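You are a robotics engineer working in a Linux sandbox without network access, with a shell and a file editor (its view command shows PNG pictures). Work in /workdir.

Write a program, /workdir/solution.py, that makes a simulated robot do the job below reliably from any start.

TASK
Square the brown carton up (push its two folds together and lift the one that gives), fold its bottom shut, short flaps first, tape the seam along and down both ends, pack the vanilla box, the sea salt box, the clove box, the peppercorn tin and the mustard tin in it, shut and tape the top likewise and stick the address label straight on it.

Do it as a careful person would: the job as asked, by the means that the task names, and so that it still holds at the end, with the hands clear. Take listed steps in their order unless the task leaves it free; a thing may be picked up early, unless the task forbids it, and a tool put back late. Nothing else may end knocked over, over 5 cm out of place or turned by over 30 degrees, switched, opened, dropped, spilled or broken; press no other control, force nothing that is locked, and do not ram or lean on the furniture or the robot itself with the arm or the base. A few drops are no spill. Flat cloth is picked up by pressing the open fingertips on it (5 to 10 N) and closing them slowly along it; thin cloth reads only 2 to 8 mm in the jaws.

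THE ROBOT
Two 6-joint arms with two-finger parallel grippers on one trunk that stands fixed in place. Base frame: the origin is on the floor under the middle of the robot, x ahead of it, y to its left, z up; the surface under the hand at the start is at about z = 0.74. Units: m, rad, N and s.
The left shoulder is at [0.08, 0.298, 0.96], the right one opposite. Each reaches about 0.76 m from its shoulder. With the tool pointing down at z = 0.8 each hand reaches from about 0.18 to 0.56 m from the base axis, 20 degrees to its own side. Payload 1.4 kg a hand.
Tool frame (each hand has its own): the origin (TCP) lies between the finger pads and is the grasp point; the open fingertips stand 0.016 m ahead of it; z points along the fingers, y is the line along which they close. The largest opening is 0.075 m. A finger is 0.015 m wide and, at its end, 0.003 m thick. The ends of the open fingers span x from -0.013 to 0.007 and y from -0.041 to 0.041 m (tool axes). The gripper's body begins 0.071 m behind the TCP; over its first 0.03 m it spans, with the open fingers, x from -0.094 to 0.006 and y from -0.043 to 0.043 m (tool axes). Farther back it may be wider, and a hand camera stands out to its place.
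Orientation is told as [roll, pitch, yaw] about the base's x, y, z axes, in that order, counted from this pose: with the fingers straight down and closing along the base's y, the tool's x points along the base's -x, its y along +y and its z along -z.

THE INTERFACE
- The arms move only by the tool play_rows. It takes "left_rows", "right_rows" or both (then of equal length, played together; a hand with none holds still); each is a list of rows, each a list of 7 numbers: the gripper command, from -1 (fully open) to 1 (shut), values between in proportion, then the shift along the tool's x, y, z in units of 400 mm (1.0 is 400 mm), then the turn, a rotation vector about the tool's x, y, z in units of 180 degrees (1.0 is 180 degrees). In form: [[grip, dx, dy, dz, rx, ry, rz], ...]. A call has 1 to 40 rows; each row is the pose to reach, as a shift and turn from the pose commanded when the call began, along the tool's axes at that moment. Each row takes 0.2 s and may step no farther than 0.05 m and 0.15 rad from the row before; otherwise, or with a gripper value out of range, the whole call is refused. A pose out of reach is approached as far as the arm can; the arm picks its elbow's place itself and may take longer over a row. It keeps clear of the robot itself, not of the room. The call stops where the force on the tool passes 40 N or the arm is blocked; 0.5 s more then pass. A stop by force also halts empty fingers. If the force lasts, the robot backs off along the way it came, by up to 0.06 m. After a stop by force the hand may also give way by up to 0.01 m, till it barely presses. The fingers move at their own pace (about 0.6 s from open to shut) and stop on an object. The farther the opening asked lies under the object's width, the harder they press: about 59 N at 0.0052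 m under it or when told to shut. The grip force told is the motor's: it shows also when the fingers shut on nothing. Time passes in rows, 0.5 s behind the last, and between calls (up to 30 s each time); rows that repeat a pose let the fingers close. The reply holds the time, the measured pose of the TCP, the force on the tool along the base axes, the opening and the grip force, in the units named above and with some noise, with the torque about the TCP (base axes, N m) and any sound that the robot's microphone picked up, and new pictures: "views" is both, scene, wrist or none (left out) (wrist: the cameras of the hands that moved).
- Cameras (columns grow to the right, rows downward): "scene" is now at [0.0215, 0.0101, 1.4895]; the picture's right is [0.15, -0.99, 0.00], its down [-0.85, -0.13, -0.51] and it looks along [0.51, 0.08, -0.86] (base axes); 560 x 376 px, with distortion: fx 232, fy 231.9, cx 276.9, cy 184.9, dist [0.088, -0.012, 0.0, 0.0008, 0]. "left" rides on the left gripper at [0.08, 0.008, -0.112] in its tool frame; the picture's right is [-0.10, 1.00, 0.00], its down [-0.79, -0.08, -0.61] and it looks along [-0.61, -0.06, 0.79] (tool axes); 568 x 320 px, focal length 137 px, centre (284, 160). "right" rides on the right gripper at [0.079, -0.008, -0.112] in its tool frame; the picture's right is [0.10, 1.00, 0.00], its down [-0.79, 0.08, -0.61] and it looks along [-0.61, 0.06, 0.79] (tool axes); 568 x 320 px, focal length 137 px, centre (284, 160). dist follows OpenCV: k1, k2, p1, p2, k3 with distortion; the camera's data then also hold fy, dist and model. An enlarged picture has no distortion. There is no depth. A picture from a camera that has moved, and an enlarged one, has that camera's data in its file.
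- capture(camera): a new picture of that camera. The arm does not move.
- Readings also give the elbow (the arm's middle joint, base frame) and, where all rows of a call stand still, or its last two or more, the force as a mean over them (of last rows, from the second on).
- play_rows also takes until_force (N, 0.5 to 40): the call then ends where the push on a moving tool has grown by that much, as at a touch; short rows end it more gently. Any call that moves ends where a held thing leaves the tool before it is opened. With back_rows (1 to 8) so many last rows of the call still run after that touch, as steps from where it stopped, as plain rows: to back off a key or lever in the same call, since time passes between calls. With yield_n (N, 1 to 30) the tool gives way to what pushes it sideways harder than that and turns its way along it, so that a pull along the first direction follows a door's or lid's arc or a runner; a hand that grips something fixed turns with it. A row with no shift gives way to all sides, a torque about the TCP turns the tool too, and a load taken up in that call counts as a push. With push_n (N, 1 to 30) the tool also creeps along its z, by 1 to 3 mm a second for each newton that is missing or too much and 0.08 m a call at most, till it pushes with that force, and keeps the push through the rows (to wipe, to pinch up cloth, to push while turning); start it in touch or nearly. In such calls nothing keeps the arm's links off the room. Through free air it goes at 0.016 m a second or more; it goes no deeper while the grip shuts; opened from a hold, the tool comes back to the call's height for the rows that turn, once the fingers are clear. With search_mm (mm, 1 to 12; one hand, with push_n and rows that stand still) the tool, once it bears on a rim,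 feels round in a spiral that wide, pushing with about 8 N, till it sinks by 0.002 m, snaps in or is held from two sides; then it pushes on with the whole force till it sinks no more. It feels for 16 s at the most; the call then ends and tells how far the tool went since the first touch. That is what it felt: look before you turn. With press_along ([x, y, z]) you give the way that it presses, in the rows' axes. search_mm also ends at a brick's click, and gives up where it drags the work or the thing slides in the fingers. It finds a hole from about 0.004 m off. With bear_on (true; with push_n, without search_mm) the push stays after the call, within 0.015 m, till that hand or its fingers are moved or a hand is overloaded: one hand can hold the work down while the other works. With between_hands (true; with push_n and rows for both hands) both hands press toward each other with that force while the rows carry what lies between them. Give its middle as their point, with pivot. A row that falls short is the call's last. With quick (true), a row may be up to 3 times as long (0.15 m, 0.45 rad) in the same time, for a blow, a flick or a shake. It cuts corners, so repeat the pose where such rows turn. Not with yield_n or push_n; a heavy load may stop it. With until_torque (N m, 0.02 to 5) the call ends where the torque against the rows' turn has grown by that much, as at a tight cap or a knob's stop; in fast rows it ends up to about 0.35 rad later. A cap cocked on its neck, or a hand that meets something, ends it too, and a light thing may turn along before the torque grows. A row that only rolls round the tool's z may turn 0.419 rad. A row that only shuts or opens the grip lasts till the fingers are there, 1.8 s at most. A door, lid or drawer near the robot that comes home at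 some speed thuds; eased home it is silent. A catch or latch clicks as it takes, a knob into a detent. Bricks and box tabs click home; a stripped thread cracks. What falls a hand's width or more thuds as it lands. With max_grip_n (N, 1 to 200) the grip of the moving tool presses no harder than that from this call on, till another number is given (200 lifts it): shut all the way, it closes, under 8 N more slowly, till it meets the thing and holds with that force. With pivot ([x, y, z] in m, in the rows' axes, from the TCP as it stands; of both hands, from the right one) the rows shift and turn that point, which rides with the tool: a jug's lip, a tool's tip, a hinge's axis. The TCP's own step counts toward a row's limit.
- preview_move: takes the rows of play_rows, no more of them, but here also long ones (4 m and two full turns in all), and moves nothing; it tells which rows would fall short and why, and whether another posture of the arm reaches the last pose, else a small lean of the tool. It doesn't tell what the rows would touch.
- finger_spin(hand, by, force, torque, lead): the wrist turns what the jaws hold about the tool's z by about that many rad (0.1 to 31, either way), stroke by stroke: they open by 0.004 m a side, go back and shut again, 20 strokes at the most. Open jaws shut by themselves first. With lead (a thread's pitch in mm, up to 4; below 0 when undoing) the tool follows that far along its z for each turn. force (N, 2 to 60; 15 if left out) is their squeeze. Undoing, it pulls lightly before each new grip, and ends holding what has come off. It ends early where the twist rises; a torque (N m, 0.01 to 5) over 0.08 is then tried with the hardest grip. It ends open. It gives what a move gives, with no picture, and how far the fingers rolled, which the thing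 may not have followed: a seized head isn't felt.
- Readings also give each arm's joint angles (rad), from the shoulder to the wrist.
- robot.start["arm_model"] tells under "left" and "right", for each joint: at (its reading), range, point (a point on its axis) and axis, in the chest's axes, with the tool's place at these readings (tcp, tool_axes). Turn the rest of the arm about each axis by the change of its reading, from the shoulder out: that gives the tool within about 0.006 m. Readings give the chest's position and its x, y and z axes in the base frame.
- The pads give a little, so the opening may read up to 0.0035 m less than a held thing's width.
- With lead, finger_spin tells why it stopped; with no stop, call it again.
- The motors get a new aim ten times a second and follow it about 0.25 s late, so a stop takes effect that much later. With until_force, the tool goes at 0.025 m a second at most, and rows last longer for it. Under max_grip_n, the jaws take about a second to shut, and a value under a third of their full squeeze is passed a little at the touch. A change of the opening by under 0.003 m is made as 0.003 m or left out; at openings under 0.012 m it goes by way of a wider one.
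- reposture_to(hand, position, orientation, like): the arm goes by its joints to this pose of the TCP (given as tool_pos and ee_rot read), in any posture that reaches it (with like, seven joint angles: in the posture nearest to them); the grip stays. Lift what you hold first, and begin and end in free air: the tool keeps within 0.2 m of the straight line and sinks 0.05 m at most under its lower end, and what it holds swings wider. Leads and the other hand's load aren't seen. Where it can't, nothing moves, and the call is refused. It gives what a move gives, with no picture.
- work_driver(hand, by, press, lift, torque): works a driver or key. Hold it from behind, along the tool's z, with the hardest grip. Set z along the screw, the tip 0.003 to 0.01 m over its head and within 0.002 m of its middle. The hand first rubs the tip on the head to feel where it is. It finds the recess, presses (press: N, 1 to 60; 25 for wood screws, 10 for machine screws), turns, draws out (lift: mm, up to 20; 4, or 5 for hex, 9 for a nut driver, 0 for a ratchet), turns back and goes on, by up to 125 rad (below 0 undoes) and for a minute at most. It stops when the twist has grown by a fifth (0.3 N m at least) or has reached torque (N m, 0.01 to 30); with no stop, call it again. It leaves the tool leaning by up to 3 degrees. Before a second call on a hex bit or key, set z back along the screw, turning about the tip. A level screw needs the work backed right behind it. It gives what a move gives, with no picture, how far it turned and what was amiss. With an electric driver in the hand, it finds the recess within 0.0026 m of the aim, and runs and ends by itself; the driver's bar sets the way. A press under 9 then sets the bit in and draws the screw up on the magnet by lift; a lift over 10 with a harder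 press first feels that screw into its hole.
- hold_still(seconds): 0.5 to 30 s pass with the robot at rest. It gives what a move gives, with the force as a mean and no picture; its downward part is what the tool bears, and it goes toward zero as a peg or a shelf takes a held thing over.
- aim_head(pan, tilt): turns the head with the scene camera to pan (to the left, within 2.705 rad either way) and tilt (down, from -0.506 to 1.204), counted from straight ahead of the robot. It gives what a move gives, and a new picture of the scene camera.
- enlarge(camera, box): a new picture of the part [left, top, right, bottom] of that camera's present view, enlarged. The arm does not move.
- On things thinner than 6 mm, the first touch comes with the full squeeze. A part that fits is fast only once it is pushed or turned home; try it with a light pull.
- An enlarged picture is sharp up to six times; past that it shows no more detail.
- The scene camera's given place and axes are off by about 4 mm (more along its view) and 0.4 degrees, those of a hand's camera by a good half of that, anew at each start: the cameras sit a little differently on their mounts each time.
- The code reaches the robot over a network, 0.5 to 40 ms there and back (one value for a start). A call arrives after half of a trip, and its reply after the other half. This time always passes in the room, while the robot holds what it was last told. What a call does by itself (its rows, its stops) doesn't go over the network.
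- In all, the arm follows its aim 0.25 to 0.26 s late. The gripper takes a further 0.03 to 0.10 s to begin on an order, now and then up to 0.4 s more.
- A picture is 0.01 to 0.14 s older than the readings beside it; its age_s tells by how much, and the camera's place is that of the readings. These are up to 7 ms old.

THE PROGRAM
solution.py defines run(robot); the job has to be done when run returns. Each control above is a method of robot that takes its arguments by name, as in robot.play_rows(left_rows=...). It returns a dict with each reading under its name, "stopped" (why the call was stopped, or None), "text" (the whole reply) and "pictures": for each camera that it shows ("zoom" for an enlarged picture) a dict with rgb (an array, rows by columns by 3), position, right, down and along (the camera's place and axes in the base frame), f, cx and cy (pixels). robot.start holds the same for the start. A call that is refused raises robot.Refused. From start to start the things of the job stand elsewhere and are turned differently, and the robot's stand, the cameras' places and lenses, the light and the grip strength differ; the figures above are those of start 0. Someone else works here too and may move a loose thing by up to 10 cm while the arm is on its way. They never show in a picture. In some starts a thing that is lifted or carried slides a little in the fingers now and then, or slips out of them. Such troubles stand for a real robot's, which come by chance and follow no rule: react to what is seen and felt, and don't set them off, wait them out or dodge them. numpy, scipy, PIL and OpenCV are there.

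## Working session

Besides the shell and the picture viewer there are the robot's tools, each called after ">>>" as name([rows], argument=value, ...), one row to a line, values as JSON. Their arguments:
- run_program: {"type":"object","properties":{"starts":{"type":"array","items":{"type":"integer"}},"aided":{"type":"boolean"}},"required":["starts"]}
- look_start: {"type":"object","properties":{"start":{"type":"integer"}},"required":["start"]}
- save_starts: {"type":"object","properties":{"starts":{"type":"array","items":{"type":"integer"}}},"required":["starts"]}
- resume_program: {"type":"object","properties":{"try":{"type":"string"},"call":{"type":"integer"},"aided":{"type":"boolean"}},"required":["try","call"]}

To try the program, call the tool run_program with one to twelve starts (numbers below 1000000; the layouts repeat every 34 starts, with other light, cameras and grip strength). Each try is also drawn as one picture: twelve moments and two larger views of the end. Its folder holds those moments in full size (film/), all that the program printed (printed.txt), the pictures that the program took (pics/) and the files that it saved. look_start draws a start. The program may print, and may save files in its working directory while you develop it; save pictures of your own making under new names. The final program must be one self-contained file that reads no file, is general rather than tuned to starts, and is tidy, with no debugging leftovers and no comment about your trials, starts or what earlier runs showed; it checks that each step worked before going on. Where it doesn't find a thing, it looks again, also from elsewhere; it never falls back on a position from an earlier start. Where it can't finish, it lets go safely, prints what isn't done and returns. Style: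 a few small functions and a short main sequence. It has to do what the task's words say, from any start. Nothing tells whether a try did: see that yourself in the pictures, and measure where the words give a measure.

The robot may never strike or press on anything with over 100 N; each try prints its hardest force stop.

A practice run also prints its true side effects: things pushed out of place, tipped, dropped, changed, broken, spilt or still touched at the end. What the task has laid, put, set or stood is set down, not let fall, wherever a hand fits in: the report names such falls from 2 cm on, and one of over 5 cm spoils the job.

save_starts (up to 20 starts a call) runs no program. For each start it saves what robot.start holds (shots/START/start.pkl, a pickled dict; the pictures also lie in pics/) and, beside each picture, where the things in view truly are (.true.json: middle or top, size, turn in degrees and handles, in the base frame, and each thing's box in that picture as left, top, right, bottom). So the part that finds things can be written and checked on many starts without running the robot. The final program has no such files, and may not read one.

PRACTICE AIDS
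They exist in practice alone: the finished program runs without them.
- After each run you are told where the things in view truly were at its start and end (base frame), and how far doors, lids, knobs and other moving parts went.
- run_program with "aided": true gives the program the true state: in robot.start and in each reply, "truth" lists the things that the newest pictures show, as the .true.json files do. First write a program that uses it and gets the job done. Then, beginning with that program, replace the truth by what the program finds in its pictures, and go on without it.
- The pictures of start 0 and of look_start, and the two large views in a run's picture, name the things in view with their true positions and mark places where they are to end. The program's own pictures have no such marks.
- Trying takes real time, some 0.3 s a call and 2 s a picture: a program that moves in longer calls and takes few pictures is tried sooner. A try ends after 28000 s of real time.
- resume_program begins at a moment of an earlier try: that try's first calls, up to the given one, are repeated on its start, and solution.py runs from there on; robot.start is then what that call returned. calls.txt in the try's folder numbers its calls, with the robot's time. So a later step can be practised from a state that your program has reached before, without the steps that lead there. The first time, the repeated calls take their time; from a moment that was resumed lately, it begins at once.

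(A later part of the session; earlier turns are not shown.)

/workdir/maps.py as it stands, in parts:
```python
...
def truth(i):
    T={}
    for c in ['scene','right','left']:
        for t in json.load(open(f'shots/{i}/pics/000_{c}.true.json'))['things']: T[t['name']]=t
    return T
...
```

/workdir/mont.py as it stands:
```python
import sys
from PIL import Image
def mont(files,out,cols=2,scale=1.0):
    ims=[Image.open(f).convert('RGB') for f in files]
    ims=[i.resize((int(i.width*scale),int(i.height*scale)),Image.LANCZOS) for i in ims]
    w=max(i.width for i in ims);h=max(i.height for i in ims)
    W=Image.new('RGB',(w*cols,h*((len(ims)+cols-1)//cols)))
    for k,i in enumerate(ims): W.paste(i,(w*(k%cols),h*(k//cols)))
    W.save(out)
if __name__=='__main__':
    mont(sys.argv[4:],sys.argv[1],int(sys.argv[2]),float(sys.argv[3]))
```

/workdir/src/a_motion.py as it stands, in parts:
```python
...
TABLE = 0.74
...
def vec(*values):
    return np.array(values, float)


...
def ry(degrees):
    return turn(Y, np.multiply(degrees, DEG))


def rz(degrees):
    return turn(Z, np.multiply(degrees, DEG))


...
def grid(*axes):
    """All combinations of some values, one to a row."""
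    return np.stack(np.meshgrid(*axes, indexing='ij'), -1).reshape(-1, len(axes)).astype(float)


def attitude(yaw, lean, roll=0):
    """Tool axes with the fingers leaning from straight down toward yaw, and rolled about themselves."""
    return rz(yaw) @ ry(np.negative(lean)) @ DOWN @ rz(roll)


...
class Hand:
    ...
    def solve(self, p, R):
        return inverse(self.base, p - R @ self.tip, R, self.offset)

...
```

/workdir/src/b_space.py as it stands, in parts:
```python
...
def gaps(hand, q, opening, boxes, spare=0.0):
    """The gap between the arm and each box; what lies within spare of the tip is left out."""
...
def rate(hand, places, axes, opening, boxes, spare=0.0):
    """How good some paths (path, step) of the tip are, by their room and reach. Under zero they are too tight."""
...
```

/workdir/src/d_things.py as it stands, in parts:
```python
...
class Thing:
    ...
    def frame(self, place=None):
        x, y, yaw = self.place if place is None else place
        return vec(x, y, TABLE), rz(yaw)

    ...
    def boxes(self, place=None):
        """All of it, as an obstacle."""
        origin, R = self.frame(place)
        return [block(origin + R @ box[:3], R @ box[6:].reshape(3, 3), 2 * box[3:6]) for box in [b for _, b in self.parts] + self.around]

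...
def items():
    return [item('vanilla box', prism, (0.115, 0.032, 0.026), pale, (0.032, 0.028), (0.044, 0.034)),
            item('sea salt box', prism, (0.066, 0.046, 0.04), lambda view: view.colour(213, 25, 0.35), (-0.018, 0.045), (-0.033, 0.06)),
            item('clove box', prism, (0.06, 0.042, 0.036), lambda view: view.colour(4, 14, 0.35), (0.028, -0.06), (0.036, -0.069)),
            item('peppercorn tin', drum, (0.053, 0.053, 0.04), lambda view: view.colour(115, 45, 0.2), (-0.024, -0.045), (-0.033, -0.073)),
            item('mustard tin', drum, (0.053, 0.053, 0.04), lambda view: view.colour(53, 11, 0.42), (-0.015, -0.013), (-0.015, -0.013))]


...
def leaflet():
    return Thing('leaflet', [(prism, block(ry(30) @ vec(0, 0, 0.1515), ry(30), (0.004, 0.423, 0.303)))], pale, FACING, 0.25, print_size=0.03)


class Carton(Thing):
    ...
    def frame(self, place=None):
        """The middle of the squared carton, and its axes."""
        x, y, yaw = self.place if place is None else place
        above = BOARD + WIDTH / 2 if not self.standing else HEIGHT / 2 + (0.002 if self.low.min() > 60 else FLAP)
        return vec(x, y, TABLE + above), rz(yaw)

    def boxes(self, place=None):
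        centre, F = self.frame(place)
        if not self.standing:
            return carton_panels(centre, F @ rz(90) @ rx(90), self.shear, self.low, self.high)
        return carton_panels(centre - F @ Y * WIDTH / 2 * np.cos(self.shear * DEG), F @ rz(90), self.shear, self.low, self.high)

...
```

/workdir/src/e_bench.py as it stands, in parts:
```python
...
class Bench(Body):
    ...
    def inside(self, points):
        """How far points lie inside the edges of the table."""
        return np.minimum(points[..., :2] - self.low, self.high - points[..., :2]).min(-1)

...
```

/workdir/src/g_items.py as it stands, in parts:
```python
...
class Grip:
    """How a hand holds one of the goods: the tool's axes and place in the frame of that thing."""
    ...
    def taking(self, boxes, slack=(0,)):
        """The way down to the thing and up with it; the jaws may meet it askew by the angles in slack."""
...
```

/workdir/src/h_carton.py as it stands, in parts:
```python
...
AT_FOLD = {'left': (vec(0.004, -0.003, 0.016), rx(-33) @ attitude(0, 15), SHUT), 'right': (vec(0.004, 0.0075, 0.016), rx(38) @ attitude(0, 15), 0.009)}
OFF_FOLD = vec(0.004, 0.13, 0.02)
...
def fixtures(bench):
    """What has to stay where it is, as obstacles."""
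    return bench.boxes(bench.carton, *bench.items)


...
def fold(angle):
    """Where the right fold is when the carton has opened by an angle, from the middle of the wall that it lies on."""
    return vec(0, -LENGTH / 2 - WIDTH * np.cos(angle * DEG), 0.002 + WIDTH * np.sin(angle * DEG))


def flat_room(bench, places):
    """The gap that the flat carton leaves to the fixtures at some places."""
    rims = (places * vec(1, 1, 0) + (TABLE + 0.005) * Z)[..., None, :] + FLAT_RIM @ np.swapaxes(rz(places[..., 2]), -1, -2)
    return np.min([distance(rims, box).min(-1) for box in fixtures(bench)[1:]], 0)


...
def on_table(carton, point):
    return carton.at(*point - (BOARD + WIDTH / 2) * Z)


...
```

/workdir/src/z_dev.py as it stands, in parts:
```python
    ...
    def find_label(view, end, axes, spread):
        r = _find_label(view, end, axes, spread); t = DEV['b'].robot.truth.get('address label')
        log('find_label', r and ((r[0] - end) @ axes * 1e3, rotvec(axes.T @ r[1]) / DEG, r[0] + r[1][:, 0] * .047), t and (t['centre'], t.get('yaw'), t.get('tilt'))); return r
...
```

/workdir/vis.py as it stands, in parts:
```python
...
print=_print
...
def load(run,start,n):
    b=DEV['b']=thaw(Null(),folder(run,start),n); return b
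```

View /workdir/pics/a.png

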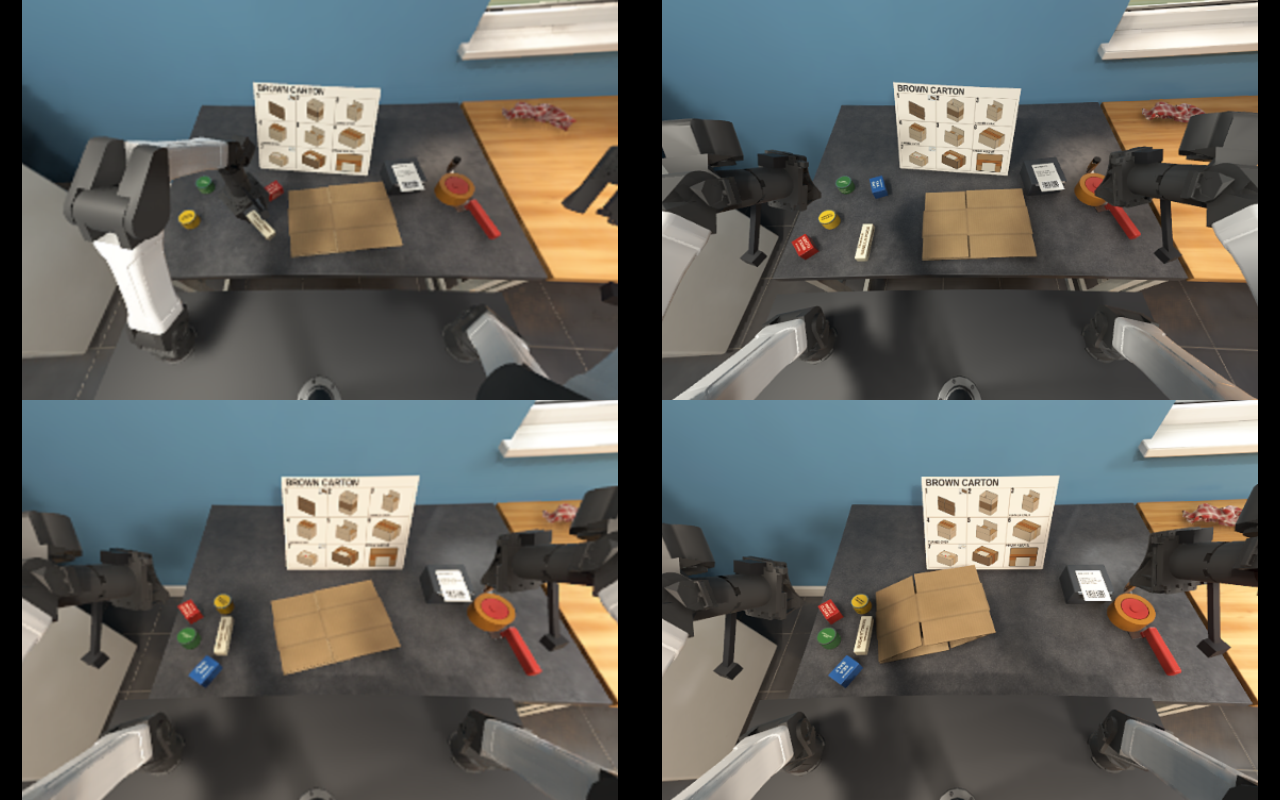

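```bash
cd /workdir && sed -n '/^class Hand/,$p' src/a_motion.py; grep "^#105 " runs/064_start95/replies.txt | grep -o "head pan.*"; grep -h "out of reach" runs/05[5-9]*/replies.txt runs/06*/replies.txt | grep -o "^#[0-9]*\|head pan.*" | cut -c30-420 | grep . | head -8
```

```text
class Hand:
    """One arm: where it is, where it is meant to be, and the command that makes up for its softness."""

    def __init__(self, side, reading):
        self.side, self.sign = side, 1 if side == 'left' else -1
        self.base = self.seat = vec(0.06, 0.3 * self.sign, 0.96)
        self.offset = np.zeros(6)
        self.tip, self.push, self.opening = np.zeros(3), np.zeros(3), OPEN
        self.mass, self.centre, self.load = 0.0, np.zeros(3), np.zeros((0, 4))
        self.bias, self.heading = np.zeros(6), np.zeros(6)
        self.read(reading)
        self.goal = self.command = self.q

    def read(self, reading):
        R = Rotation.from_euler('xyz', reading[self.side + '_ee_rot']).as_matrix() @ DOWN
        self.q = inverse(self.seat, np.array(reading[self.side + '_tool_pos']), R)[0] + self.offset
        self.width = reading[self.side + '_width']

    def correct(self, shift, offset):
        """Take into account how far the arm's base and joints truly lie from their readings."""
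        self.q, self.goal, self.command = (q + offset - self.offset for q in (self.q, self.goal, self.command))
        self.base, self.offset = self.seat + shift, offset

    def told(self, q):
        """The tool's pose as the robot reads it."""
        return forward(self.seat, q - self.offset)[:2]

    def pose(self, q=None):
        """Place of the working point (tip), and the tool's axes."""
        p, R = forward(self.base, self.q if q is None else q)[:2]
        return p + R @ self.tip, R

    def solve(self, p, R):
        return inverse(self.base, p - R @ self.tip, R, self.offset)

    def give(self, q, point, force):
        """How far a force at a point of the tool bends the joints."""
        p, R, places, axes = forward(self.base, q)
        return apply(np.cross(axes, (p + R @ point)[..., None, :] - places), force) / STIFFNESS

    def aim(self, q, push, heading):
        """The command under which the arm rests at q and pushes with that force."""
        lead = self.give(q, self.centre, 9.81 * self.mass * Z) + self.give(q, self.tip, push)
        return np.clip(q + lead + self.bias + 0.7 * STICTION * heading, LOW + self.offset + 0.005, HIGH + self.offset - 0.005)

    def lag(self):
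        """How far the tip is from where it is meant to be."""
        return np.linalg.norm(self.pose(self.goal)[0] - self.pose()[0])


def way(p=None, R=None, **more):
    """A waypoint: tip place p and axes R, or joint angles q; opening, push (N) and rows are optional."""
    return dict(p=p, R=R, **more)


class Body:
    """Moves the two hands through waypoints."""

    def __init__(self, robot):
        self.robot, self.heard = robot, ''
        self.left, self.right = self.hands = Hand('left', robot.start), Hand('right', robot.start)

    def note(self, reply):
        for hand in self.hands:
            hand.read(reply)
        self.heard += reply['text'] + '\n'
        return reply

    def sounds(self):
        return ' '.join(line for line in self.heard.splitlines() if line.startswith('heard'))

    def wait(self, seconds):
        for passed in range(0, seconds, 30):
            self.note(self.robot.hold_still(seconds=min(30, seconds - passed)))

    def steps(self, hand, start, point, count):
        """Joint angles, pushes and openings on the way from one state to a waypoint."""
        q0, push0, opening = start
        t = np.arange(1, count + 1)[:, None] / count
        if 'q' in point:
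            q = q0 + t * (point['q'] - q0)
        else:
            (p0, R0), (p1, R1) = hand.pose(q0), self.end(hand, q0, point)
            q, margin = hand.solve(p0 + t * (p1 - p0), Rotation.from_rotvec(t * rotvec(R1 @ R0.T)).as_matrix() @ R0)
            if margin.min() < -0.02:
                raise Failed('the %s hand cannot reach %s' % (hand.side, p1.round(3)))
        pushes = push0 + t * (np.asarray(point.get('push', push0)) - push0)
        return [(a, b, point.get('opening', opening)) for a, b in zip(q, pushes)]

    @staticmethod
    def end(hand, q0, point):
        p, R = hand.pose(point.get('q', q0))
        return (p if point['p'] is None else np.asarray(point['p'], float)), (R if point['R'] is None else point['R'])

    def rows_needed(self, hand, start, point, speed):
        (p0, R0), (p1, R1) = hand.pose(start[0]), self.end(hand, start[0], point)
        swing = np.abs(point['q'] - start[0]).max() if 'q' in point else 0
        angle = max(swing, np.linalg.norm(rotvec(R1 @ R0.T)))
        change = np.linalg.norm(point.get('push', start[1]) - start[1])
        rows = max(np.linalg.norm(p1 - p0) / (0.2 * speed), angle / min(0.12, 0.05 + speed), change / 3)
        return max(int(np.ceil(rows - 1e-6)), point.get('rows', 1))

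    def move(self, routes, speed=0.2, **options):
        """Take each hand through its waypoints, in step with the other."""
        routes = {h: r if isinstance(r, list) else [r] for h, r in routes.items()}
        states = {h: [(h.goal, h.push, h.opening)] for h in routes}
        for i in range(max(map(len, routes.values()))):
            points = {h: r[i] if i < len(r) else way() for h, r in routes.items()}
            count = max(self.rows_needed(h, states[h][-1], points[h], speed) for h in routes)
            for h in routes:
                states[h] += self.steps(h, states[h][-1], points[h], count)
        frames = [{h: (h.command, h.heading, *states[h][0]) for h in routes}]
        for i in range(1, len(next(iter(states.values())))):
            frame = {}
            for h in routes:
                q, push, opening = states[h][i]
                heading = np.clip(frames[-1][h][1] + (q - states[h][i - 1][0]) / 0.006, -1, 1)
                frame[h] = (h.aim(q, push, heading), heading, q, push, opening)
            frames += self.fill(frames[-1], frame)
        self.play(frames[1:], **options)

    @staticmethod
    def fill(before, after):
        """The frames that lead to the next one within the step limits of a row."""
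        count = 1
        for h in after:
            (p0, R0), (p1, R1) = h.told(before[h][0]), h.told(after[h][0])
            count = max(count, int(max(np.linalg.norm(p1 - p0) / 0.046, np.linalg.norm(rotvec(R1 @ R0.T)) / 0.135)) + 1)
        return [{h: (before[h][0] + (after[h][0] - before[h][0]) * k / count, *after[h][1:]) for h in after}
                for k in range(1, count + 1)]

    def send(self, frames, **options):
        """Play as many frames as fit in one call; gives the reply and how many were played."""
        rows = {}
        for h in frames[0]:
            (p0, R0), (p, R) = h.told(h.command), h.told(np.array([f[h][0] for f in frames]))
            grip = [1 - 2 * min(f[h][4], OPEN) / OPEN for f in frames]
            rows[h.side + '_rows'] = np.column_stack([grip, (p - p0) @ R0 / 0.4, rotvec(R0.T @ R) / np.pi])
        far = np.any([(np.abs(r[:, 1:4]).max(1) > 0.98) | (np.linalg.norm(r[:, 4:], axis=1) > 0.9) for r in rows.values()], 0)
        count = int(np.argmax(far)) if far.any() else len(far)
        reply = self.note(self.robot.play_rows(**{name: r[:count].tolist() for name, r in rows.items()}, **options))
        row = re.search(r'in row (\d+)', reply['stopped'] or '')
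        return reply, min(int(row[1]), count) if row else count

    def play(self, frames, stalls=3, **options):
        """Play frames. A stop ends them, unless an arm only stalled near its course: then both take up their loads again and go on."""
        while frames:
            reply, count = self.send(frames[:40], **options)
            for h, state in frames[count - 1].items():
                h.command, h.heading, h.goal, h.push, h.opening = state
            frames, stopped = frames[count:], reply['stopped'] or ''
            halted = [h for h in self.hands if stopped or h.side + ' hand out of reach' in reply['text']]
            stalled = stalls and 'blocked;' in stopped and all(h.lag() < 0.03 + 0.05 * h.mass for h in halted)
            again = {h: (h.aim(h.q, h.push, h.heading), h.heading, h.q, h.push, h.opening) for h in halted}
            for h in halted:
                h.command, h.goal, h.push = h.q, h.q, np.zeros(3)
            if stalled:
                stalls -= 1
                self.play(self.fill({h: (h.q,) for h in halted}, again), stalls)
                frames = frames and self.fill({h: (h.command,) for h in halted}, frames[0]) + frames[1:]
            elif halted:
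                raise Stopped(stopped or 'a hand is out of reach')

    def settle(self, *hands):
        """In free air: learn how far the joints rest off their aim, and go to the aim once more."""
        routes = {}
        for h in hands:
            h.bias = h.bias + h.command - h.aim(h.q, h.push, h.heading)
            routes[h], h.goal = way(q=h.goal, rows=2), h.q
        self.move(routes)

    def track(self, routes, most=6.0, free=np.eye(3), give_up=1.0):
        """Like move, but after each waypoint push harder, by `most` N at the most, toward where a hand lags."""
        extra = {h: np.zeros(3) for h in routes}
        for points in zip(*routes.values()):
            self.move({h: dict(point, push=point['push'] + extra[h]) for h, point in zip(routes, points)}, 0.08)
            for h in routes:
                if h.lag() > give_up:
                    raise Failed('the %s hand is held up' % h.side)
                extra[h] = extra[h] + 160 * free @ (h.pose(h.goal)[0] - h.pose()[0])
                extra[h] *= min(1, most / (np.linalg.norm(extra[h]) + 1e-9))
head pan, tilt: [-0.002, 0.998]
stops so far: 1 | stopped in row 1 (left hand): the arm was blocked (arm near the other arm); the commanded pose is now the measured one
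8]
```

```bash
cd /workdir && grep -A3 "^#105 " runs/064_start95/replies.txt | head -1 | cut -c600-2000; grep -h "REACH" runs/05[5-9]*/log.txt runs/06*/log.txt | cut -c1-160 | head; grep -rh "out of reach" runs/0[0-5]*/replies.txt runs/0[0-5]*/printed.txt 2>/dev/null | grep -o "[a-z]* hand out of reach.*" | cut -c1-420 | sort | uniq | head -5; sed -n 1,75p src/b_space.py
```

```text
, -0.489] | right_elbow: [0.196, -0.3881, 1.183] | right hand out of reach, approached as far as the arm can: row 2 (row 2: the arm would meet the robot's body; short by 0.01 m and 0.035 rad) | left joints allow a turn about the tool's z of: [2.967, -1.222] | right joints allow a turn about the tool's z of: [2.618, -1.571] | chest position: [0.0001, -0.0, 0.9601] | chest axes: [[1.0, 0.0, 0.0], [0.0, 1.0, 0.0], [0.0, 0.0, 1.0]] | head pan, tilt: [-0.002, 0.998]
  #282 727s REACH right hand out of reach, approached as far as the arm can: row 10 (row 10: the arm would meet the other arm; short by 0.
  #283 728s REACH right hand out of reach, approached as far as the arm can: row 1 (row 1: the arm would meet the other arm; short by 0.00
  #106 247s REACH left hand out of reach, approached as far as the arm can: row 3 (row 3: the arm would meet the robot's body; short by 0.
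  #107 248s REACH left hand out of reach, approached as far as the arm can: row 1 (row 1: the arm would meet the robot's body; short by 0.
  #108 249s REACH left hand out of reach, approached as far as the arm can: row 1 (row 1: the arm would meet the robot's body; short by 0.
  #109 250s REACH left hand out of reach, approached as far as the arm can: row 1 (row 1: the arm would meet the robot's body; short by 0.
  #110 250s REACH left hand out of reach, approached as far as the arm can: row 1 (row 1: the arm would meet the robot's body; short by 0.
 #111 251s REACH left hand out of reach, approached as far as the arm can: row 1 (row 1: the arm would meet the robot's body; short by 0.
  #594 1449s REACH right hand out of reach, approached as far as the arm can: row 8 (row 8: the arm would meet the other arm; short by 0.01
  #498 1250s REACH right hand out of reach, approached as far as the arm can: row 5 (row 5: the arm would meet the other arm; short by 0.01
left hand out of reach, approached as far as the arm can: row 1 (row 1: the arm would meet the other arm; short by 0.008
left hand out of reach, approached as far as the arm can: row 1 (row 1: the arm would meet the other arm; short by 0.008 m and 0.017 rad) | right_tool_pos: [0.4467, -0.0021, 0.8636] | right_ee_rot: [-1.145, -0.057, 1.018] | right_wrist_force: [0.0, -2.0, -0.3] | right_torque: [-0.03, 0.02, 0.09] | right_width: 0.0 | right_finger_force: 60.0 | right_joint angles: [0.976, 1.045, 0.0, 1.105, 0.841, 2.712, -0.101] | righ
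left hand out of reach, approached as far as the arm can: row 1 (row 1: the arm would meet the robot's body; short by 0.
left hand out of reach, approached as far as the arm can: row 1 (row 1: the arm would meet the robot's body; short by 0.005 m and 0.017 rad) | right_tool_pos: [0.4071, 0.0943, 0.9086] | right_ee_rot: [0.693, -0.239, 0.243] | right_wrist_force: [2.4, 0.4, 2.9] | right_torque: [-0.01, 0.06, 0.02] | right_width: 0.0101 | right_finger_force: 0.2 | right_joint angles: [0.653, 0.749, 0.0, 1.243, 0.635, 1.033, 0.469] | righ
left hand out of reach, approached as far as the arm can: row 1 (row 1: the arm would meet the robot's body; short by 0.005 m and 0.017 rad) | right_tool_pos: [0.4072, 0.0943, 0.9086] | right_ee_rot: [0.693, -0.239, 0.243] | right_wrist_force: [3.5, 1.9, 2.6] | right_torque: [0.02, 0.03, 0.01] | right_width: 0.0101 | right_finger_force: 0.4 | right_joint angles: [0.653, 0.749, 0.0, 1.243, 0.635, 1.033, 0.469] | right


# ---------------------------------------------------------------- shapes and clearance

LENGTH, WIDTH, HEIGHT, FLAP, BOARD = 0.21, 0.15, 0.101, 0.075, 0.0035


def block(centre, R, size):
    """A box as one row of numbers: centre, half sizes and axes."""
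    return np.concatenate([centre, np.divide(size, 2), np.ravel(R)])


TRUNK = [block(vec(0, 0, 0.7), np.eye(3), (0.355, 0.915, 0.405)), block(vec(-0.005, 0, 1.25), np.eye(3), (0.1, 0.1, 0.7)),
         *(block(vec(0.07, y, 0.94), np.eye(3), (0.13, 0.14, 0.13)) for y in (-0.3, 0.3))]
MOTOR = np.array([[-0.035, 0, 0, 0.032]] + [[*rx(angle) @ vec(-0.059, 0.021, 0), 0.012] for angle in range(0, 360, 45)])


def hand_spheres(opening, sign):
    """Spheres (x, y, z, radius) that outline a hand, in its tool frame."""
    spheres = []
    for z in np.arange(0.014, -0.07, -0.012):
        back = np.interp(z, [-0.071, -0.05, -0.02, 0.016], [-0.094, -0.065, -0.035, -0.013])
        thick = np.interp(z, [-0.06, -0.004, 0.016], [0.024, 0.006, 0.003])
        for x in np.linspace(back + 0.002, 0.005, int((0.007 - back) / 0.022) + 2):
            for y in {0.002, max(0.002, thick - 0.002)} if x > 0 or x < back + 0.003 else {thick / 2}:
                spheres += [(x, side * (opening / 2 + y), z, 0.002) for side in (1, -1)]
    spheres += [(x, y, -0.082, 0.012) for x in np.linspace(-0.083, -0.005, 5) for y in np.linspace(-0.032, 0.032, 4)]
    spheres += [(-0.044, 0, z, 0.031) for z in (-0.105, -0.125, -0.145)] + [(-0.044, 0, -0.17, 0.038)]
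    spheres += [(x, 0.006 * sign, -0.115, 0.009) for x in np.arange(-0.005, 0.07, 0.015)]
    return np.array(spheres + [(0.08, 0.008 * sign, -0.112, 0.018)])


def arm_spheres(hand, q, opening):
    """Centres (..., n, 3) and radii of the spheres that outline the forearm, the wrist with its motor, the hand and its load."""
    p, R, joints, axes = forward(hand.base, q)
    own = np.vstack([hand_spheres(opening, hand.sign), hand.load])
    elbow, wrist, knuckle = joints[..., 2:3, :], joints[..., 3:4, :], joints[..., 4:5, :]
    motor = knuckle + MOTOR[:, :3] @ np.stack([axes[..., 4, :], axes[..., 3, :], np.cross(axes[..., 4, :], axes[..., 3, :])], -2)
    links = [elbow + np.linspace(0, 1, 7)[:, None] * (wrist - elbow), (wrist + knuckle) / 2, motor]
    centres = np.concatenate(links + [p[..., None, :] + own[:, :3] @ np.swapaxes(R, -1, -2)], -2)
    return centres, np.concatenate([np.full(8, 0.042), MOTOR[:, 3], own[:, 3]])


def distance(points, box):
    """Signed distance of points from a box."""
    d = np.abs((points - box[:3]) @ box[6:].reshape(3, 3)) - box[3:6]
    return np.linalg.norm(np.maximum(d, 0), axis=-1) + np.minimum(d.max(-1), 0)


def gaps(hand, q, opening, boxes, spare=0.0):
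    """The gap between the arm and each box; what lies within spare of the tip is left out."""
    centres, radii = arm_spheres(hand, q, opening)
    if spare:
        tip = hand.pose(q)[0][..., None, :]
        reach = np.linalg.norm(centres - tip, axis=-1).reshape(-1, len(radii))[0]
        centres, radii = centres[..., reach > spare, :], radii[reach > spare]
    return np.stack([(distance(centres, box) - radii).min(-1) for box in boxes], -1)


def clearance(hand, q, opening, boxes, spare=0.0):
    """The least gap to the boxes; the trunk's boxes have their margin built in, so its gap counts for more."""
    room = gaps(hand, q, opening, [*TRUNK, *boxes], spare)
    return np.minimum(3 * room[..., :len(TRUNK)].min(-1) + 0.006, room[..., len(TRUNK):].min(-1))


def rate(hand, places, axes, opening, boxes, spare=0.0):
    """How good some paths (path, step) of the tip are, by their room and reach. Under zero they are too tight."""
    q, margin = hand.solve(places, axes)
    margin = margin.min(-1)
    score, fit = np.full(len(q), -99.0), margin > 0.01
    if fit.any():
        room = clearance(hand, q[fit], opening, boxes, spare).min(-1)
        score[fit] = 100 * np.minimum(room, 0.02) + 200 * np.minimum(room - 0.004, 0) + 6 * np.minimum(margin[fit], 0.25)
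    return score
```

```bash
cd /workdir && cat > t3.py <<'E'
from vis import *
b=load(64,83,139); print(b.site,b.label.place,b.leaflet.place,b.low,b.high,b.gun.place)
def comp(bench, places):
    origins, frames = places * vec(1, 1, 0) + TABLE * Z, rz(places[:, 2])
    scores = [100 * flat_room(bench, places), 100 * bench.inside(origins + frames @ fold(0)) - 3, 100 * bench.inside(origins) - 7]
    for hand, path in zip(bench.hands, ([vec(0, 0.117, 0.002), OFF_FOLD], [fold(2) - 0.012 * Y, fold(45), fold(90), fold(135)])):
        hand.tip, axes, opening = AT_FOLD[hand.side]
        tips = origins[:, None] + np.array(path) @ np.swapaxes(frames, 1, 2)
        scores.append(rate(hand, tips, (frames @ axes)[:, None], opening, fixtures(bench)[1:]) - 2.0)
    lifting = bench.right.solve(origins + frames @ vec(-0.018, -0.12, 0.118), frames @ ry(-68) @ attitude(90, 52, 180))[1]
    return np.array(scores + [10 * lifting]).T
P=grid((.36,.38,.4,.42),(.02,.04,.06,.08,.1),(-10,0,10))
for p,c in zip(P,comp(b,P)):
    if c.min()>-.5: print(p,c.round(1))
p=b.carton.place[None]; print(p,comp(b,p).round(1))
h=b.right; h.tip,axes,o=AT_FOLD['right']; F=b.carton.frame()[1]; q=h.solve(on_table(b.carton,fold(2.5)+vec(.004,-.012,0)),F@axes)[0]; print(gaps(h,q,o,fixtures(b)), b.robot.truth['address label'], [ (k,t) for k,t in b.robot.truth.items() if 'feeder' in k or 'disp' in k])
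E
python t3.py; for s in 74 76 79 80 82 85 88 94 100; do echo -n "$s: "; grep -c "s slide" runs/064_start$s/log.txt | tr '\n' ' '; grep -B1 "s open_tube" runs/064_start$s/log.txt | grep -o "TRUE[^u]*" | tr '\n' ' '; echo; done
```

```text
[0.39 0.01 0.  ] [ 0.539 -0.307  7.009] [ 0.621  0.013 -5.062] [ 0.232 -0.652] [0.9   0.528] [ 0.483 -0.489 13.55 ]
[0.36 0.02 0.  ] [ 1.9  9.8  5.8  1.5  1.5 -0.5]
[0.38 0.02 0.  ] [ 1.6 11.8  7.8  1.5  1.5  0.5]
[0.38 0.04 0.  ] [ 3.5 11.8  7.8  1.5  1.5  0.2]
[0.38 0.06 0.  ] [ 5.5 11.8  7.8  1.5  1.5  0.1]
[0.38 0.08 0.  ] [ 7.5 11.8  7.8  1.5  1.5  0.2]
[0.38 0.1  0.  ] [ 9.5 11.8  7.8  1.5  1.5  0.3]
[0.4  0.02 0.  ] [ 1.3 13.8  9.8  1.5  1.1  1.4]
[0.4  0.04 0.  ] [ 3.3 13.8  9.8  1.5  0.9  1.1]
[0.4  0.06 0.  ] [ 5.3 13.8  9.8  1.5  0.6  1. ]
[0.4  0.08 0.  ] [ 7.3 13.8  9.8  1.5  0.4  1. ]
[0.4 0.1 0. ] [ 7.8 13.8  9.8  1.5  0.3  1.1]
[  0.42   0.08 -10.  ] [ 5.8 11.4 11.8  1.5  1.5 -0.4]
[  0.42   0.1  -10.  ] [ 7.1 11.4 11.8  1.5  1.5 -0.1]
[[0.403 0.024 1.111]] [[ 1.8 14.6 10.1  1.5  0.   1.8]]
[0.003 0.178 0.07  0.141 0.137 0.001 0.02 ] {'name': 'address label', 'centre': [0.542, -0.308, 0.815], 'size': [0.076, 0.114, 0.0], 'yaw': -83.0, 'tilt': 0, 'foot_top_z': [0.814, 0.816]} [('label feeder', {'name': 'label feeder', 'centre': [0.568, -0.305, 0.777], 'size': [0.12, 0.118, 0.075], 'yaw': -83.0, 'tilt': 0, 'foot_top_z': [0.74, 0.815]})]
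74: 1 TRUE[0.38  0.068 0.819] y22.5  
76: 1 TRUE[0.388 0.062 0.819] y10.1  
79: 1 TRUE[ 0.43  -0.047  0.819] y1.2  
80: 1 TRUE[ 0.404 -0.029  0.819] y-0.2  TRUE[ 0.402 -0.014  0.819] y0.4  
82: 1 TRUE[ 0.451 -0.011  0.819] y-2.1  
85: 1 TRUE[0.43  0.002 0.819] y8.8  
88: 1 TRUE[0.434 0.06  0.819] y9.4  
94: 0 TRUE[ 0.42  -0.022  0.819] y5.0  
100: 1 TRUE[0.443 0.003 0.819] y-4.0  
```

```bash
cd /workdir && grep -v "end " runs/064_start84/log.txt | sed 's/^ *//; s/  */ /g' | cut -c1-140 | head -30; python - <<'E'
import pickle,numpy as np
L=pickle.load(open('layouts.pkl','rb')); print(type(L), (L[16] if not isinstance(L,dict) else L[list(L)[16]]))
E
python mont.py pics/a.png 2 1 runs/064_start84/film/00*.png runs/064_start84/film/11*.png; sed -n 1,200p dry.py | head -70
```

```text
#0 0s prepare
#0 0s survey
#5 6s seek tape(-4,-3,0) addr(-5,-6,-0)
#7 6s seek must(2,-5,0) pepp(-2,-3,0) clov(3,-5,-2) sea (2,-4,-1) vani(3,-2,-1)
#7 6s calibrate .
#37 74s calibrated cart [ 0.383 0.018 -15.158] tape(-8,-3,2) addr(-11,-3,0) vani(-7,-5,-0) sea (-8,-4,-0) clov(-9,-5,0) pepp(-10,-6,0) must(
#37 74s make_room .
#37 74s shift clove box .
#37 74s pick clove box/left .
#40 101s sight True clov(-6,-4,-0) met1.00
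#45 112s lay clove box/left . 0.062 .
#47 115s shift sea salt box .
#47 115s pick sea salt box/left .
#50 124s sight True sea (-6,-3,0) met1.00
#55 135s lay sea salt box/left . 0.066 .
#57 139s shift peppercorn tin .
#57 139s FAILED shift no hand can move the peppercorn tin
#57 139s Trying again: no hand can move the peppercorn tin
#57 139s let_go False
#73 169s Trying again: cannot find the peppercorn tin
#73 169s let_go False
#89 189s Trying again: cannot find the peppercorn tin
#89 189s let_go False
#105 210s Trying again: cannot find the peppercorn tin
#105 210s let_go False
#121 231s FAILED make_room cannot find the peppercorn tin
#121 231s FAILED prepare cannot find the peppercorn tin
#121 231s Stopped: cannot find the peppercorn tin. Not done: looking over the table, squaring the carton, shutting its bottom, taping its bo
#121 231s let_go
#126 238s END cpu 55 TRUE[0.392 0.022 0.819] y-15.1 up+y tilt0 sh178.0 bot 0,0,0,? top ?,0,0,?
<class 'dict'> {'low': array([ 0.19 , -0.656]), 'high': array([0.9  , 0.528]), 'carton': array([ 0.33369905,  0.03365356, 17.92248493]), 'places': [array([ 0.67599735, -0.02282313, 10.7565751 ]), array([ 0.48509111, -0.49067363, 17.85813336]), array([ 0.47040328, -0.30298237,  2.91848752]), array([0.4780812 , 0.37324717, 0.35073643]), array([  0.50936411,   0.19173424, 162.90803089]), array([  0.25774354,   0.30554091, 171.51518027]), array([0.26501722, 0.43330101, 0.6068167 ]), array([0.3791769 , 0.24213896, 1.47286333])]}
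from vis import *
import vis, collections; _print=vis._print
G=vars(vis); LAY=pickle.load(open('layouts.pkl','rb')); STACK=[]; FRAMES=[]
class Dry(Bench):
    def play(b, frames, **k):
        if not frames: return
        Q={h:np.array([f[h][2] if h in f else h.goal for f in frames]) for h in b.hands}; name='/'.join(STACK[-1:]); b.robot.t+=.2*len(frames)+.5; b.robot.n+=1
        free=sys._getframe(2).f_code.co_name=='travel'; S={}
        for h in b.hands:
            op=frames[-1][h][4] if h in frames[-1] else h.opening; op=max(op,h.width if h in b.held else 0); S[h]=arm_spheres(h,Q[h],op)
            if h not in frames[0]: continue
            note=lambda k,v:b.worst.__setitem__((name,h.side[0],k),min(v,b.worst.get((name,h.side[0],k),9)))
            note('trunk',gaps(h,Q[h],op,TRUNK).min()-.002)
            mine=b.held.get(h); 
            for t in b.things(*b.packed):
                if t is b.gun and (name in('take_gun','lay_gun') and h is b.right or b.right in b.held and not isinstance(b.held[b.right],Grip)): continue
                if isinstance(mine,Grip) and mine.thing is t or name in('pick','lay') and t is DEV.get('thing'): continue
                if t is b.carton and not free and name not in('pick','lay','take_gun','lay_gun','take_label'): continue
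                note(t.name[:5]+'*'*free,gaps(h,Q[h],op,t.boxes()).min()-(.008 if free else .004))
            note('joint',np.minimum(np.array([f[h][0] for f in frames])-LOW,HIGH-np.array([f[h][0] for f in frames])).min()/10-.0006)
            note('table',gaps(h,Q[h],op,b.boxes()[:1]).min()+.004)
        (c1,r1),(c2,r2)=S.values(); k=(name,'b','arms'); b.worst[k]=min(b.worst.get(k,9),(np.linalg.norm(c1[::2,:,None]-c2[::2,None],axis=-1)-r1[:,None]-r2+.03*(np.arange(len(r2))>=len(r2)-len(b.right.load))).min()-.04)
        FRAMES.append((name,{h.side:Q[h] for h in b.hands},freeze(b)))
        for h in frames[0]:
            h.command,h.heading,h.goal,h.push,h.opening=frames[-1][h]; h.q=h.goal; h.width=h.opening
            if h.opening==0:
                if h in b.held: h.width=b.held[h].width if isinstance(b.held[h],Grip) else .021
                elif name=='pick': h.width=DEV['grip'].width
                elif name=='take_gun': h.width=.021
        b.heard+='heard: rip snap\n'
        h=b.right
        if name=='start_strip' and abs(np.linalg.norm(h.push[:2])-4)<.01:
            p,R=h.pose()
            if p[2]>b.carton.at(0,0,.068)[2]: h.q=h.solve(p+.02*b.carton.frame()[1]@Y,R)[0]
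    def settle(b,*hands): b.robot.t+=.9
    def wait(b,s): b.robot.t+=s
    def sight(b,h,t): return True
    def seek(b,*a): pass
    def glance(b,h): pass
    def alone(b,v,t): pass
    def see_carton(b,*a,**k):
        b.park()
        if STACK[-1]=='fold_long_flaps' and 'doubts' in k: b.carton.high[[0,2]]=54
        return b.carton
def watch(name):
    f=G[name]
    def g(b,*a,**k):
        STACK.append(name); t=time.time()
        if name in('pick','lay'): DEV['grip']=a[0]; DEV['thing']=a[0].thing
        if name in('shift','slide','spin'): b.count[name]+=1
        try: return f(b,*a,**k)
        finally: STACK.pop(); b.cpu[name]+=time.time()-t
    g.__name__=name; G[name]=g
def _say(*a):
    e=sys.exc_info()[1]; tb=traceback.extract_tb(e.__traceback__) if e else []
    _print('   ',*a,[('%s:%d'%(f.name,f.lineno)) for f in tb if f.name not in('g','insist')][-4:])
    if os.environ.get('ONCE'): raise SystemExit
G['print']=_say
G['keep']=lambda *a:None; G['log']=lambda *a,loud=False: loud and _print('   ',STACK,*a); G['in_fingers']=lambda b,g:g; G['survey']=lambda b:b.park(wide=True)
def _cal(b,c): pass
G['find_label']=lambda v,e,a,s:(e,a); G['label_in_scene']=lambda b,e,a,s:(e,a)
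G['calibrate']=_cal; G['taped']=lambda b:True
for n in TRACED:
    if n in G: watch(n)
STEPS[:]=[(n,G[f.__name__]) for n,f in STEPS]
def make(i):
    r=Null(); r.start=pickle.load(open('shots/%d/start.pkl'%i,'rb')); b=DEV['b']=Dry(r); d=LAY[i]; b.low,b.high,b.carton.place=d['low'],d['high'],d['carton']
    for t,p in zip((b.leaflet,b.gun,b.label,*b.items),d['places']): t.place=p
    b.worst={}; b.count=collections.Counter(); b.cpu=collections.Counter(); FRAMES.clear(); return b
def go(i,steps=None):
```

View /workdir/pics/a.png

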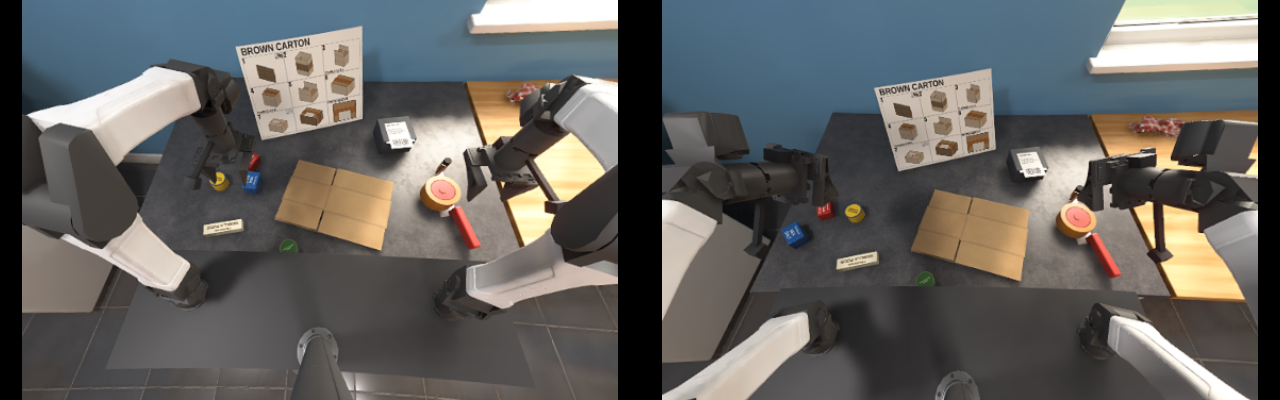

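```bash
cd /workdir && cat > t4.py <<'E'
from vis import *
LAY=pickle.load(open('layouts.pkl','rb'))
for i in sorted(LAY):
    n=[(t.name[:4],p.round(3)) for t,p in zip(items(),LAY[i]['places'][3:]) if p[0]<.26 and p[1]<.5]
    if n: print(i,LAY[i]['low'][0].round(2),*n)
b=load(64,84,57); t=b.items[3]; print(t.place,b.low,b.robot.truth['peppercorn tin']['centre'])
for dx in (0,.005,.01):
  t.place=t.place+vec(.005*(dx>0),0,0)
  for h in b.hands:
    out=[]
    for lean in (-30,-20,-10,0,10,20,30,40,50,60):
        g=Grip(h,t,0,lean); s,p=g.taking(b.boxes(t),range(-30,31,10)); out.append('%d:%.1f'%(lean,s))
    print(dx,h.side,*out)
E
python t4.py; sed -n '/^def survey/,$p' src/f_survey.py
```

```text
1 0.2 ('pepp', array([  0.241,   0.431, 174.   ]))
6 0.24 ('pepp', array([ 0.253,  0.358, -0.78 ]))
7 0.23 ('pepp', array([   0.255,    0.151, -137.   ]))
9 0.19 ('clov', array([  0.258,   0.306, 171.515]))
10 0.19 ('vani', array([  0.218,   0.292, -88.   ]))
16 0.19 ('pepp', array([ 0.195,  0.096, -0.592]))
27 0.2 ('sea ', array([  0.25 ,   0.303, 147.   ]))
[0.185 0.089 0.464] [ 0.19 -0.6 ] [0.195, 0.095, 0.76]
0 left -30:-7.3 -20:-11.2 -10:-18.7 0:-25.0 10:-28.7 20:-28.1 30:-24.7 40:-20.2 50:-26.3 60:-28.7
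0 right -30:-8.3 -20:-11.3 -10:-18.7 0:-25.4 10:-28.8 20:-28.4 30:-29.3 40:-20.1 50:-24.4 60:-24.1
0.005 left -30:-7.2 -20:-11.2 -10:-18.7 0:-20.5 10:-24.2 20:-23.6 30:-22.0 40:-15.8 50:-21.9 60:-24.3
0.005 right -30:-7.9 -20:-11.4 -10:-18.7 0:-20.9 10:-24.3 20:-23.9 30:-25.0 40:-15.7 50:-19.9 60:-19.7
0.01 left -30:-2.7 -20:-10.5 -10:-15.8 0:-16.0 10:-19.7 20:-19.1 30:-17.8 40:-11.4 50:-17.4 60:-19.8
0.01 right -30:-4.3 -20:-10.9 -10:-15.7 0:-16.4 10:-19.8 20:-19.4 30:-22.4 40:-11.3 50:-15.4 60:-15.3
def survey(bench):
    """Find the table and all that is on it."""
    bench.park(bench.right, bench.left, wide=True)
    picture = bench.robot.aim_head(pan=0.0, tilt=1.0)['pictures']['scene']
    bench.cast = colour_cast(View(picture))
    bench.scene = bench.unhidden(View(picture, bench.cast))
    bench.low, bench.high = table_corners(bench.scene)
    place, quality = bench.leaflet.find(bench.scene, vec(0.5, -0.5), vec(0.95, 0.5))
    bench.leaflet.place = place if quality > bench.leaflet.least else None
    bench.carton.place, quality = bench.carton.find(bench.alone(bench.scene, bench.carton), bench.low, bench.high)
    if quality < 0.5:
        bench.seek([bench.carton], 1)
    face_slots(bench.carton, bench.close_up(bench.carton))
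    bench.seek([bench.gun, bench.label], -1)
    bench.seek(bench.items[::-1], 1)


def face_slots(carton, view):
    """Turn the model of the flat carton round if the slots of its upper layer show at the other end."""
    def darkness(y):
        points = np.array([[carton.at(x, y + dy, -0.068) for dy in np.linspace(-0.014, 0.014, 15)] for x in (-0.11, -0.09, -0.07, 0.07, 0.09, 0.11)])
        across = view.sample(view.rgb[..., 0], view.project(points)) + 0.02
        return np.median(1 - across.min(1) / np.minimum(across[:, 0], across[:, -1]))

    if darkness(-0.105) > darkness(-0.045) + 0.1:
        carton.place = vec(*carton.at(0, -WIDTH, 0)[:2], wrap(carton.place[2] + 180))


def viewpoints(bench, hand, chance):
    """Six very different postures in which a hand's camera sees the whole flat carton from near by."""
    corners = np.array([bench.carton.at(x, y, -0.072) for x, y in grid((-0.126, 0.126), (-0.255, 0.105))])
    q = chance.uniform(vec(-0.4, -0.6, *LOW[2:] + 0.1), vec(1.1, 1.2, *HIGH[2:] - 0.1), (40000, 6)) * vec(-hand.sign, 1, 1, 1, 1, 1)
    p, R = forward(hand.base, q)[:2]
    eye = bench.eyes[hand.side]
    pixels, away = eye.project((corners - p[:, None]) @ R) - eye.middle, p + R @ eye.place - corners.mean(0)
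    good = (np.abs(pixels - vec(0, -52)) < vec(260, 93)).all((1, 2)) & (away[:, 2] > 0.17) & (R[:, 2, 2] < -0.4)
    q = q[good][np.argsort(np.linalg.norm(away[good] * vec(1, 1, 0.5), axis=1))[:200]]
    q = q[clearance(hand, q, OPEN, bench.boxes() + [upright(0.6, 0, (1, 2, 0.08), TABLE)]) > 0.045]
    if len(q) < 6:
        raise Failed('the %s hand cannot get a view of the carton' % hand.side)
    chosen = q[:1]
    for _ in range(5):
        chosen = np.vstack([chosen, q[np.linalg.norm(q[:, None] - chosen, axis=-1).min(1).argmax()]])
    return chosen[np.argsort(chosen[:, 5])]


def calibrate(bench, chance):
    """Find how far joints and cameras are off their readings, by making many views of the table agree."""
    halves = bench.views(1)
    shots = [(None, None, view) for view in (next(halves), next(halves), bench.close_up(bench.carton))]
    for hand in bench.hands:
        for q in viewpoints(bench, hand, chance):
            bench.travel(hand, way(q=q), speed=0.3)
            shots.append((hand, hand.q, bench.glance(hand)))
        bench.park(hand, wide=True)

    def views(numbers):
        for hand, q, view in shots:
            errors = numbers[6:21] if hand is bench.left else numbers[21:36]
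            yield view.moved(numbers[:6]) if hand is None else view.carried(hand.told(q), forward(hand.seat + errors[:3], q + errors[3:9])[:2]).moved(errors[9:])

    def model(numbers):
        solids = [thing.solids(place) for thing, place in zip(used, numbers[36:].reshape(-1, 3))]
        return [(view, parts) for view in views(numbers) for parts in solids]

    things = bench.things(bench.leaflet)
    numbers = guess = np.concatenate([np.zeros(36)] + [thing.place for thing in things])
    spread = np.concatenate([SCENE_ERRORS, ARM_ERRORS, ARM_ERRORS] + [(0.02, 0.02, 5)] * len(things))
    for used, reaches in ((things[:1], (0.04, 0.025, 0.016, 0.01)), (things, (0.012, 0.008, 0.006, 0.004, 0.004))):
        images = [warmth(view) if thing is bench.carton else thing.image(view, thing.place) for _, _, view in shots for thing in used]
        numbers, met = match(model, images, guess, spread, reaches, numbers)
        numbers[39:].reshape(-1, 3)[:, :2] += (numbers - guess)[36:38] * (len(used) == 1)
    if np.median(met[3 * len(things)::len(things)].reshape(2, -1), 1).min() < 0.5:
        raise Failed('the views of the carton do not agree')
    bench.errors['scene'] = numbers[:6]
    for hand, errors in zip(bench.hands, numbers[6:36].reshape(2, -1)):
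        hand.correct(errors[:3], errors[3:9])
        bench.errors[hand.side] = errors[9:]
    for thing, place in zip(things, numbers[36:].reshape(-1, 3)):
        thing.place = place
```

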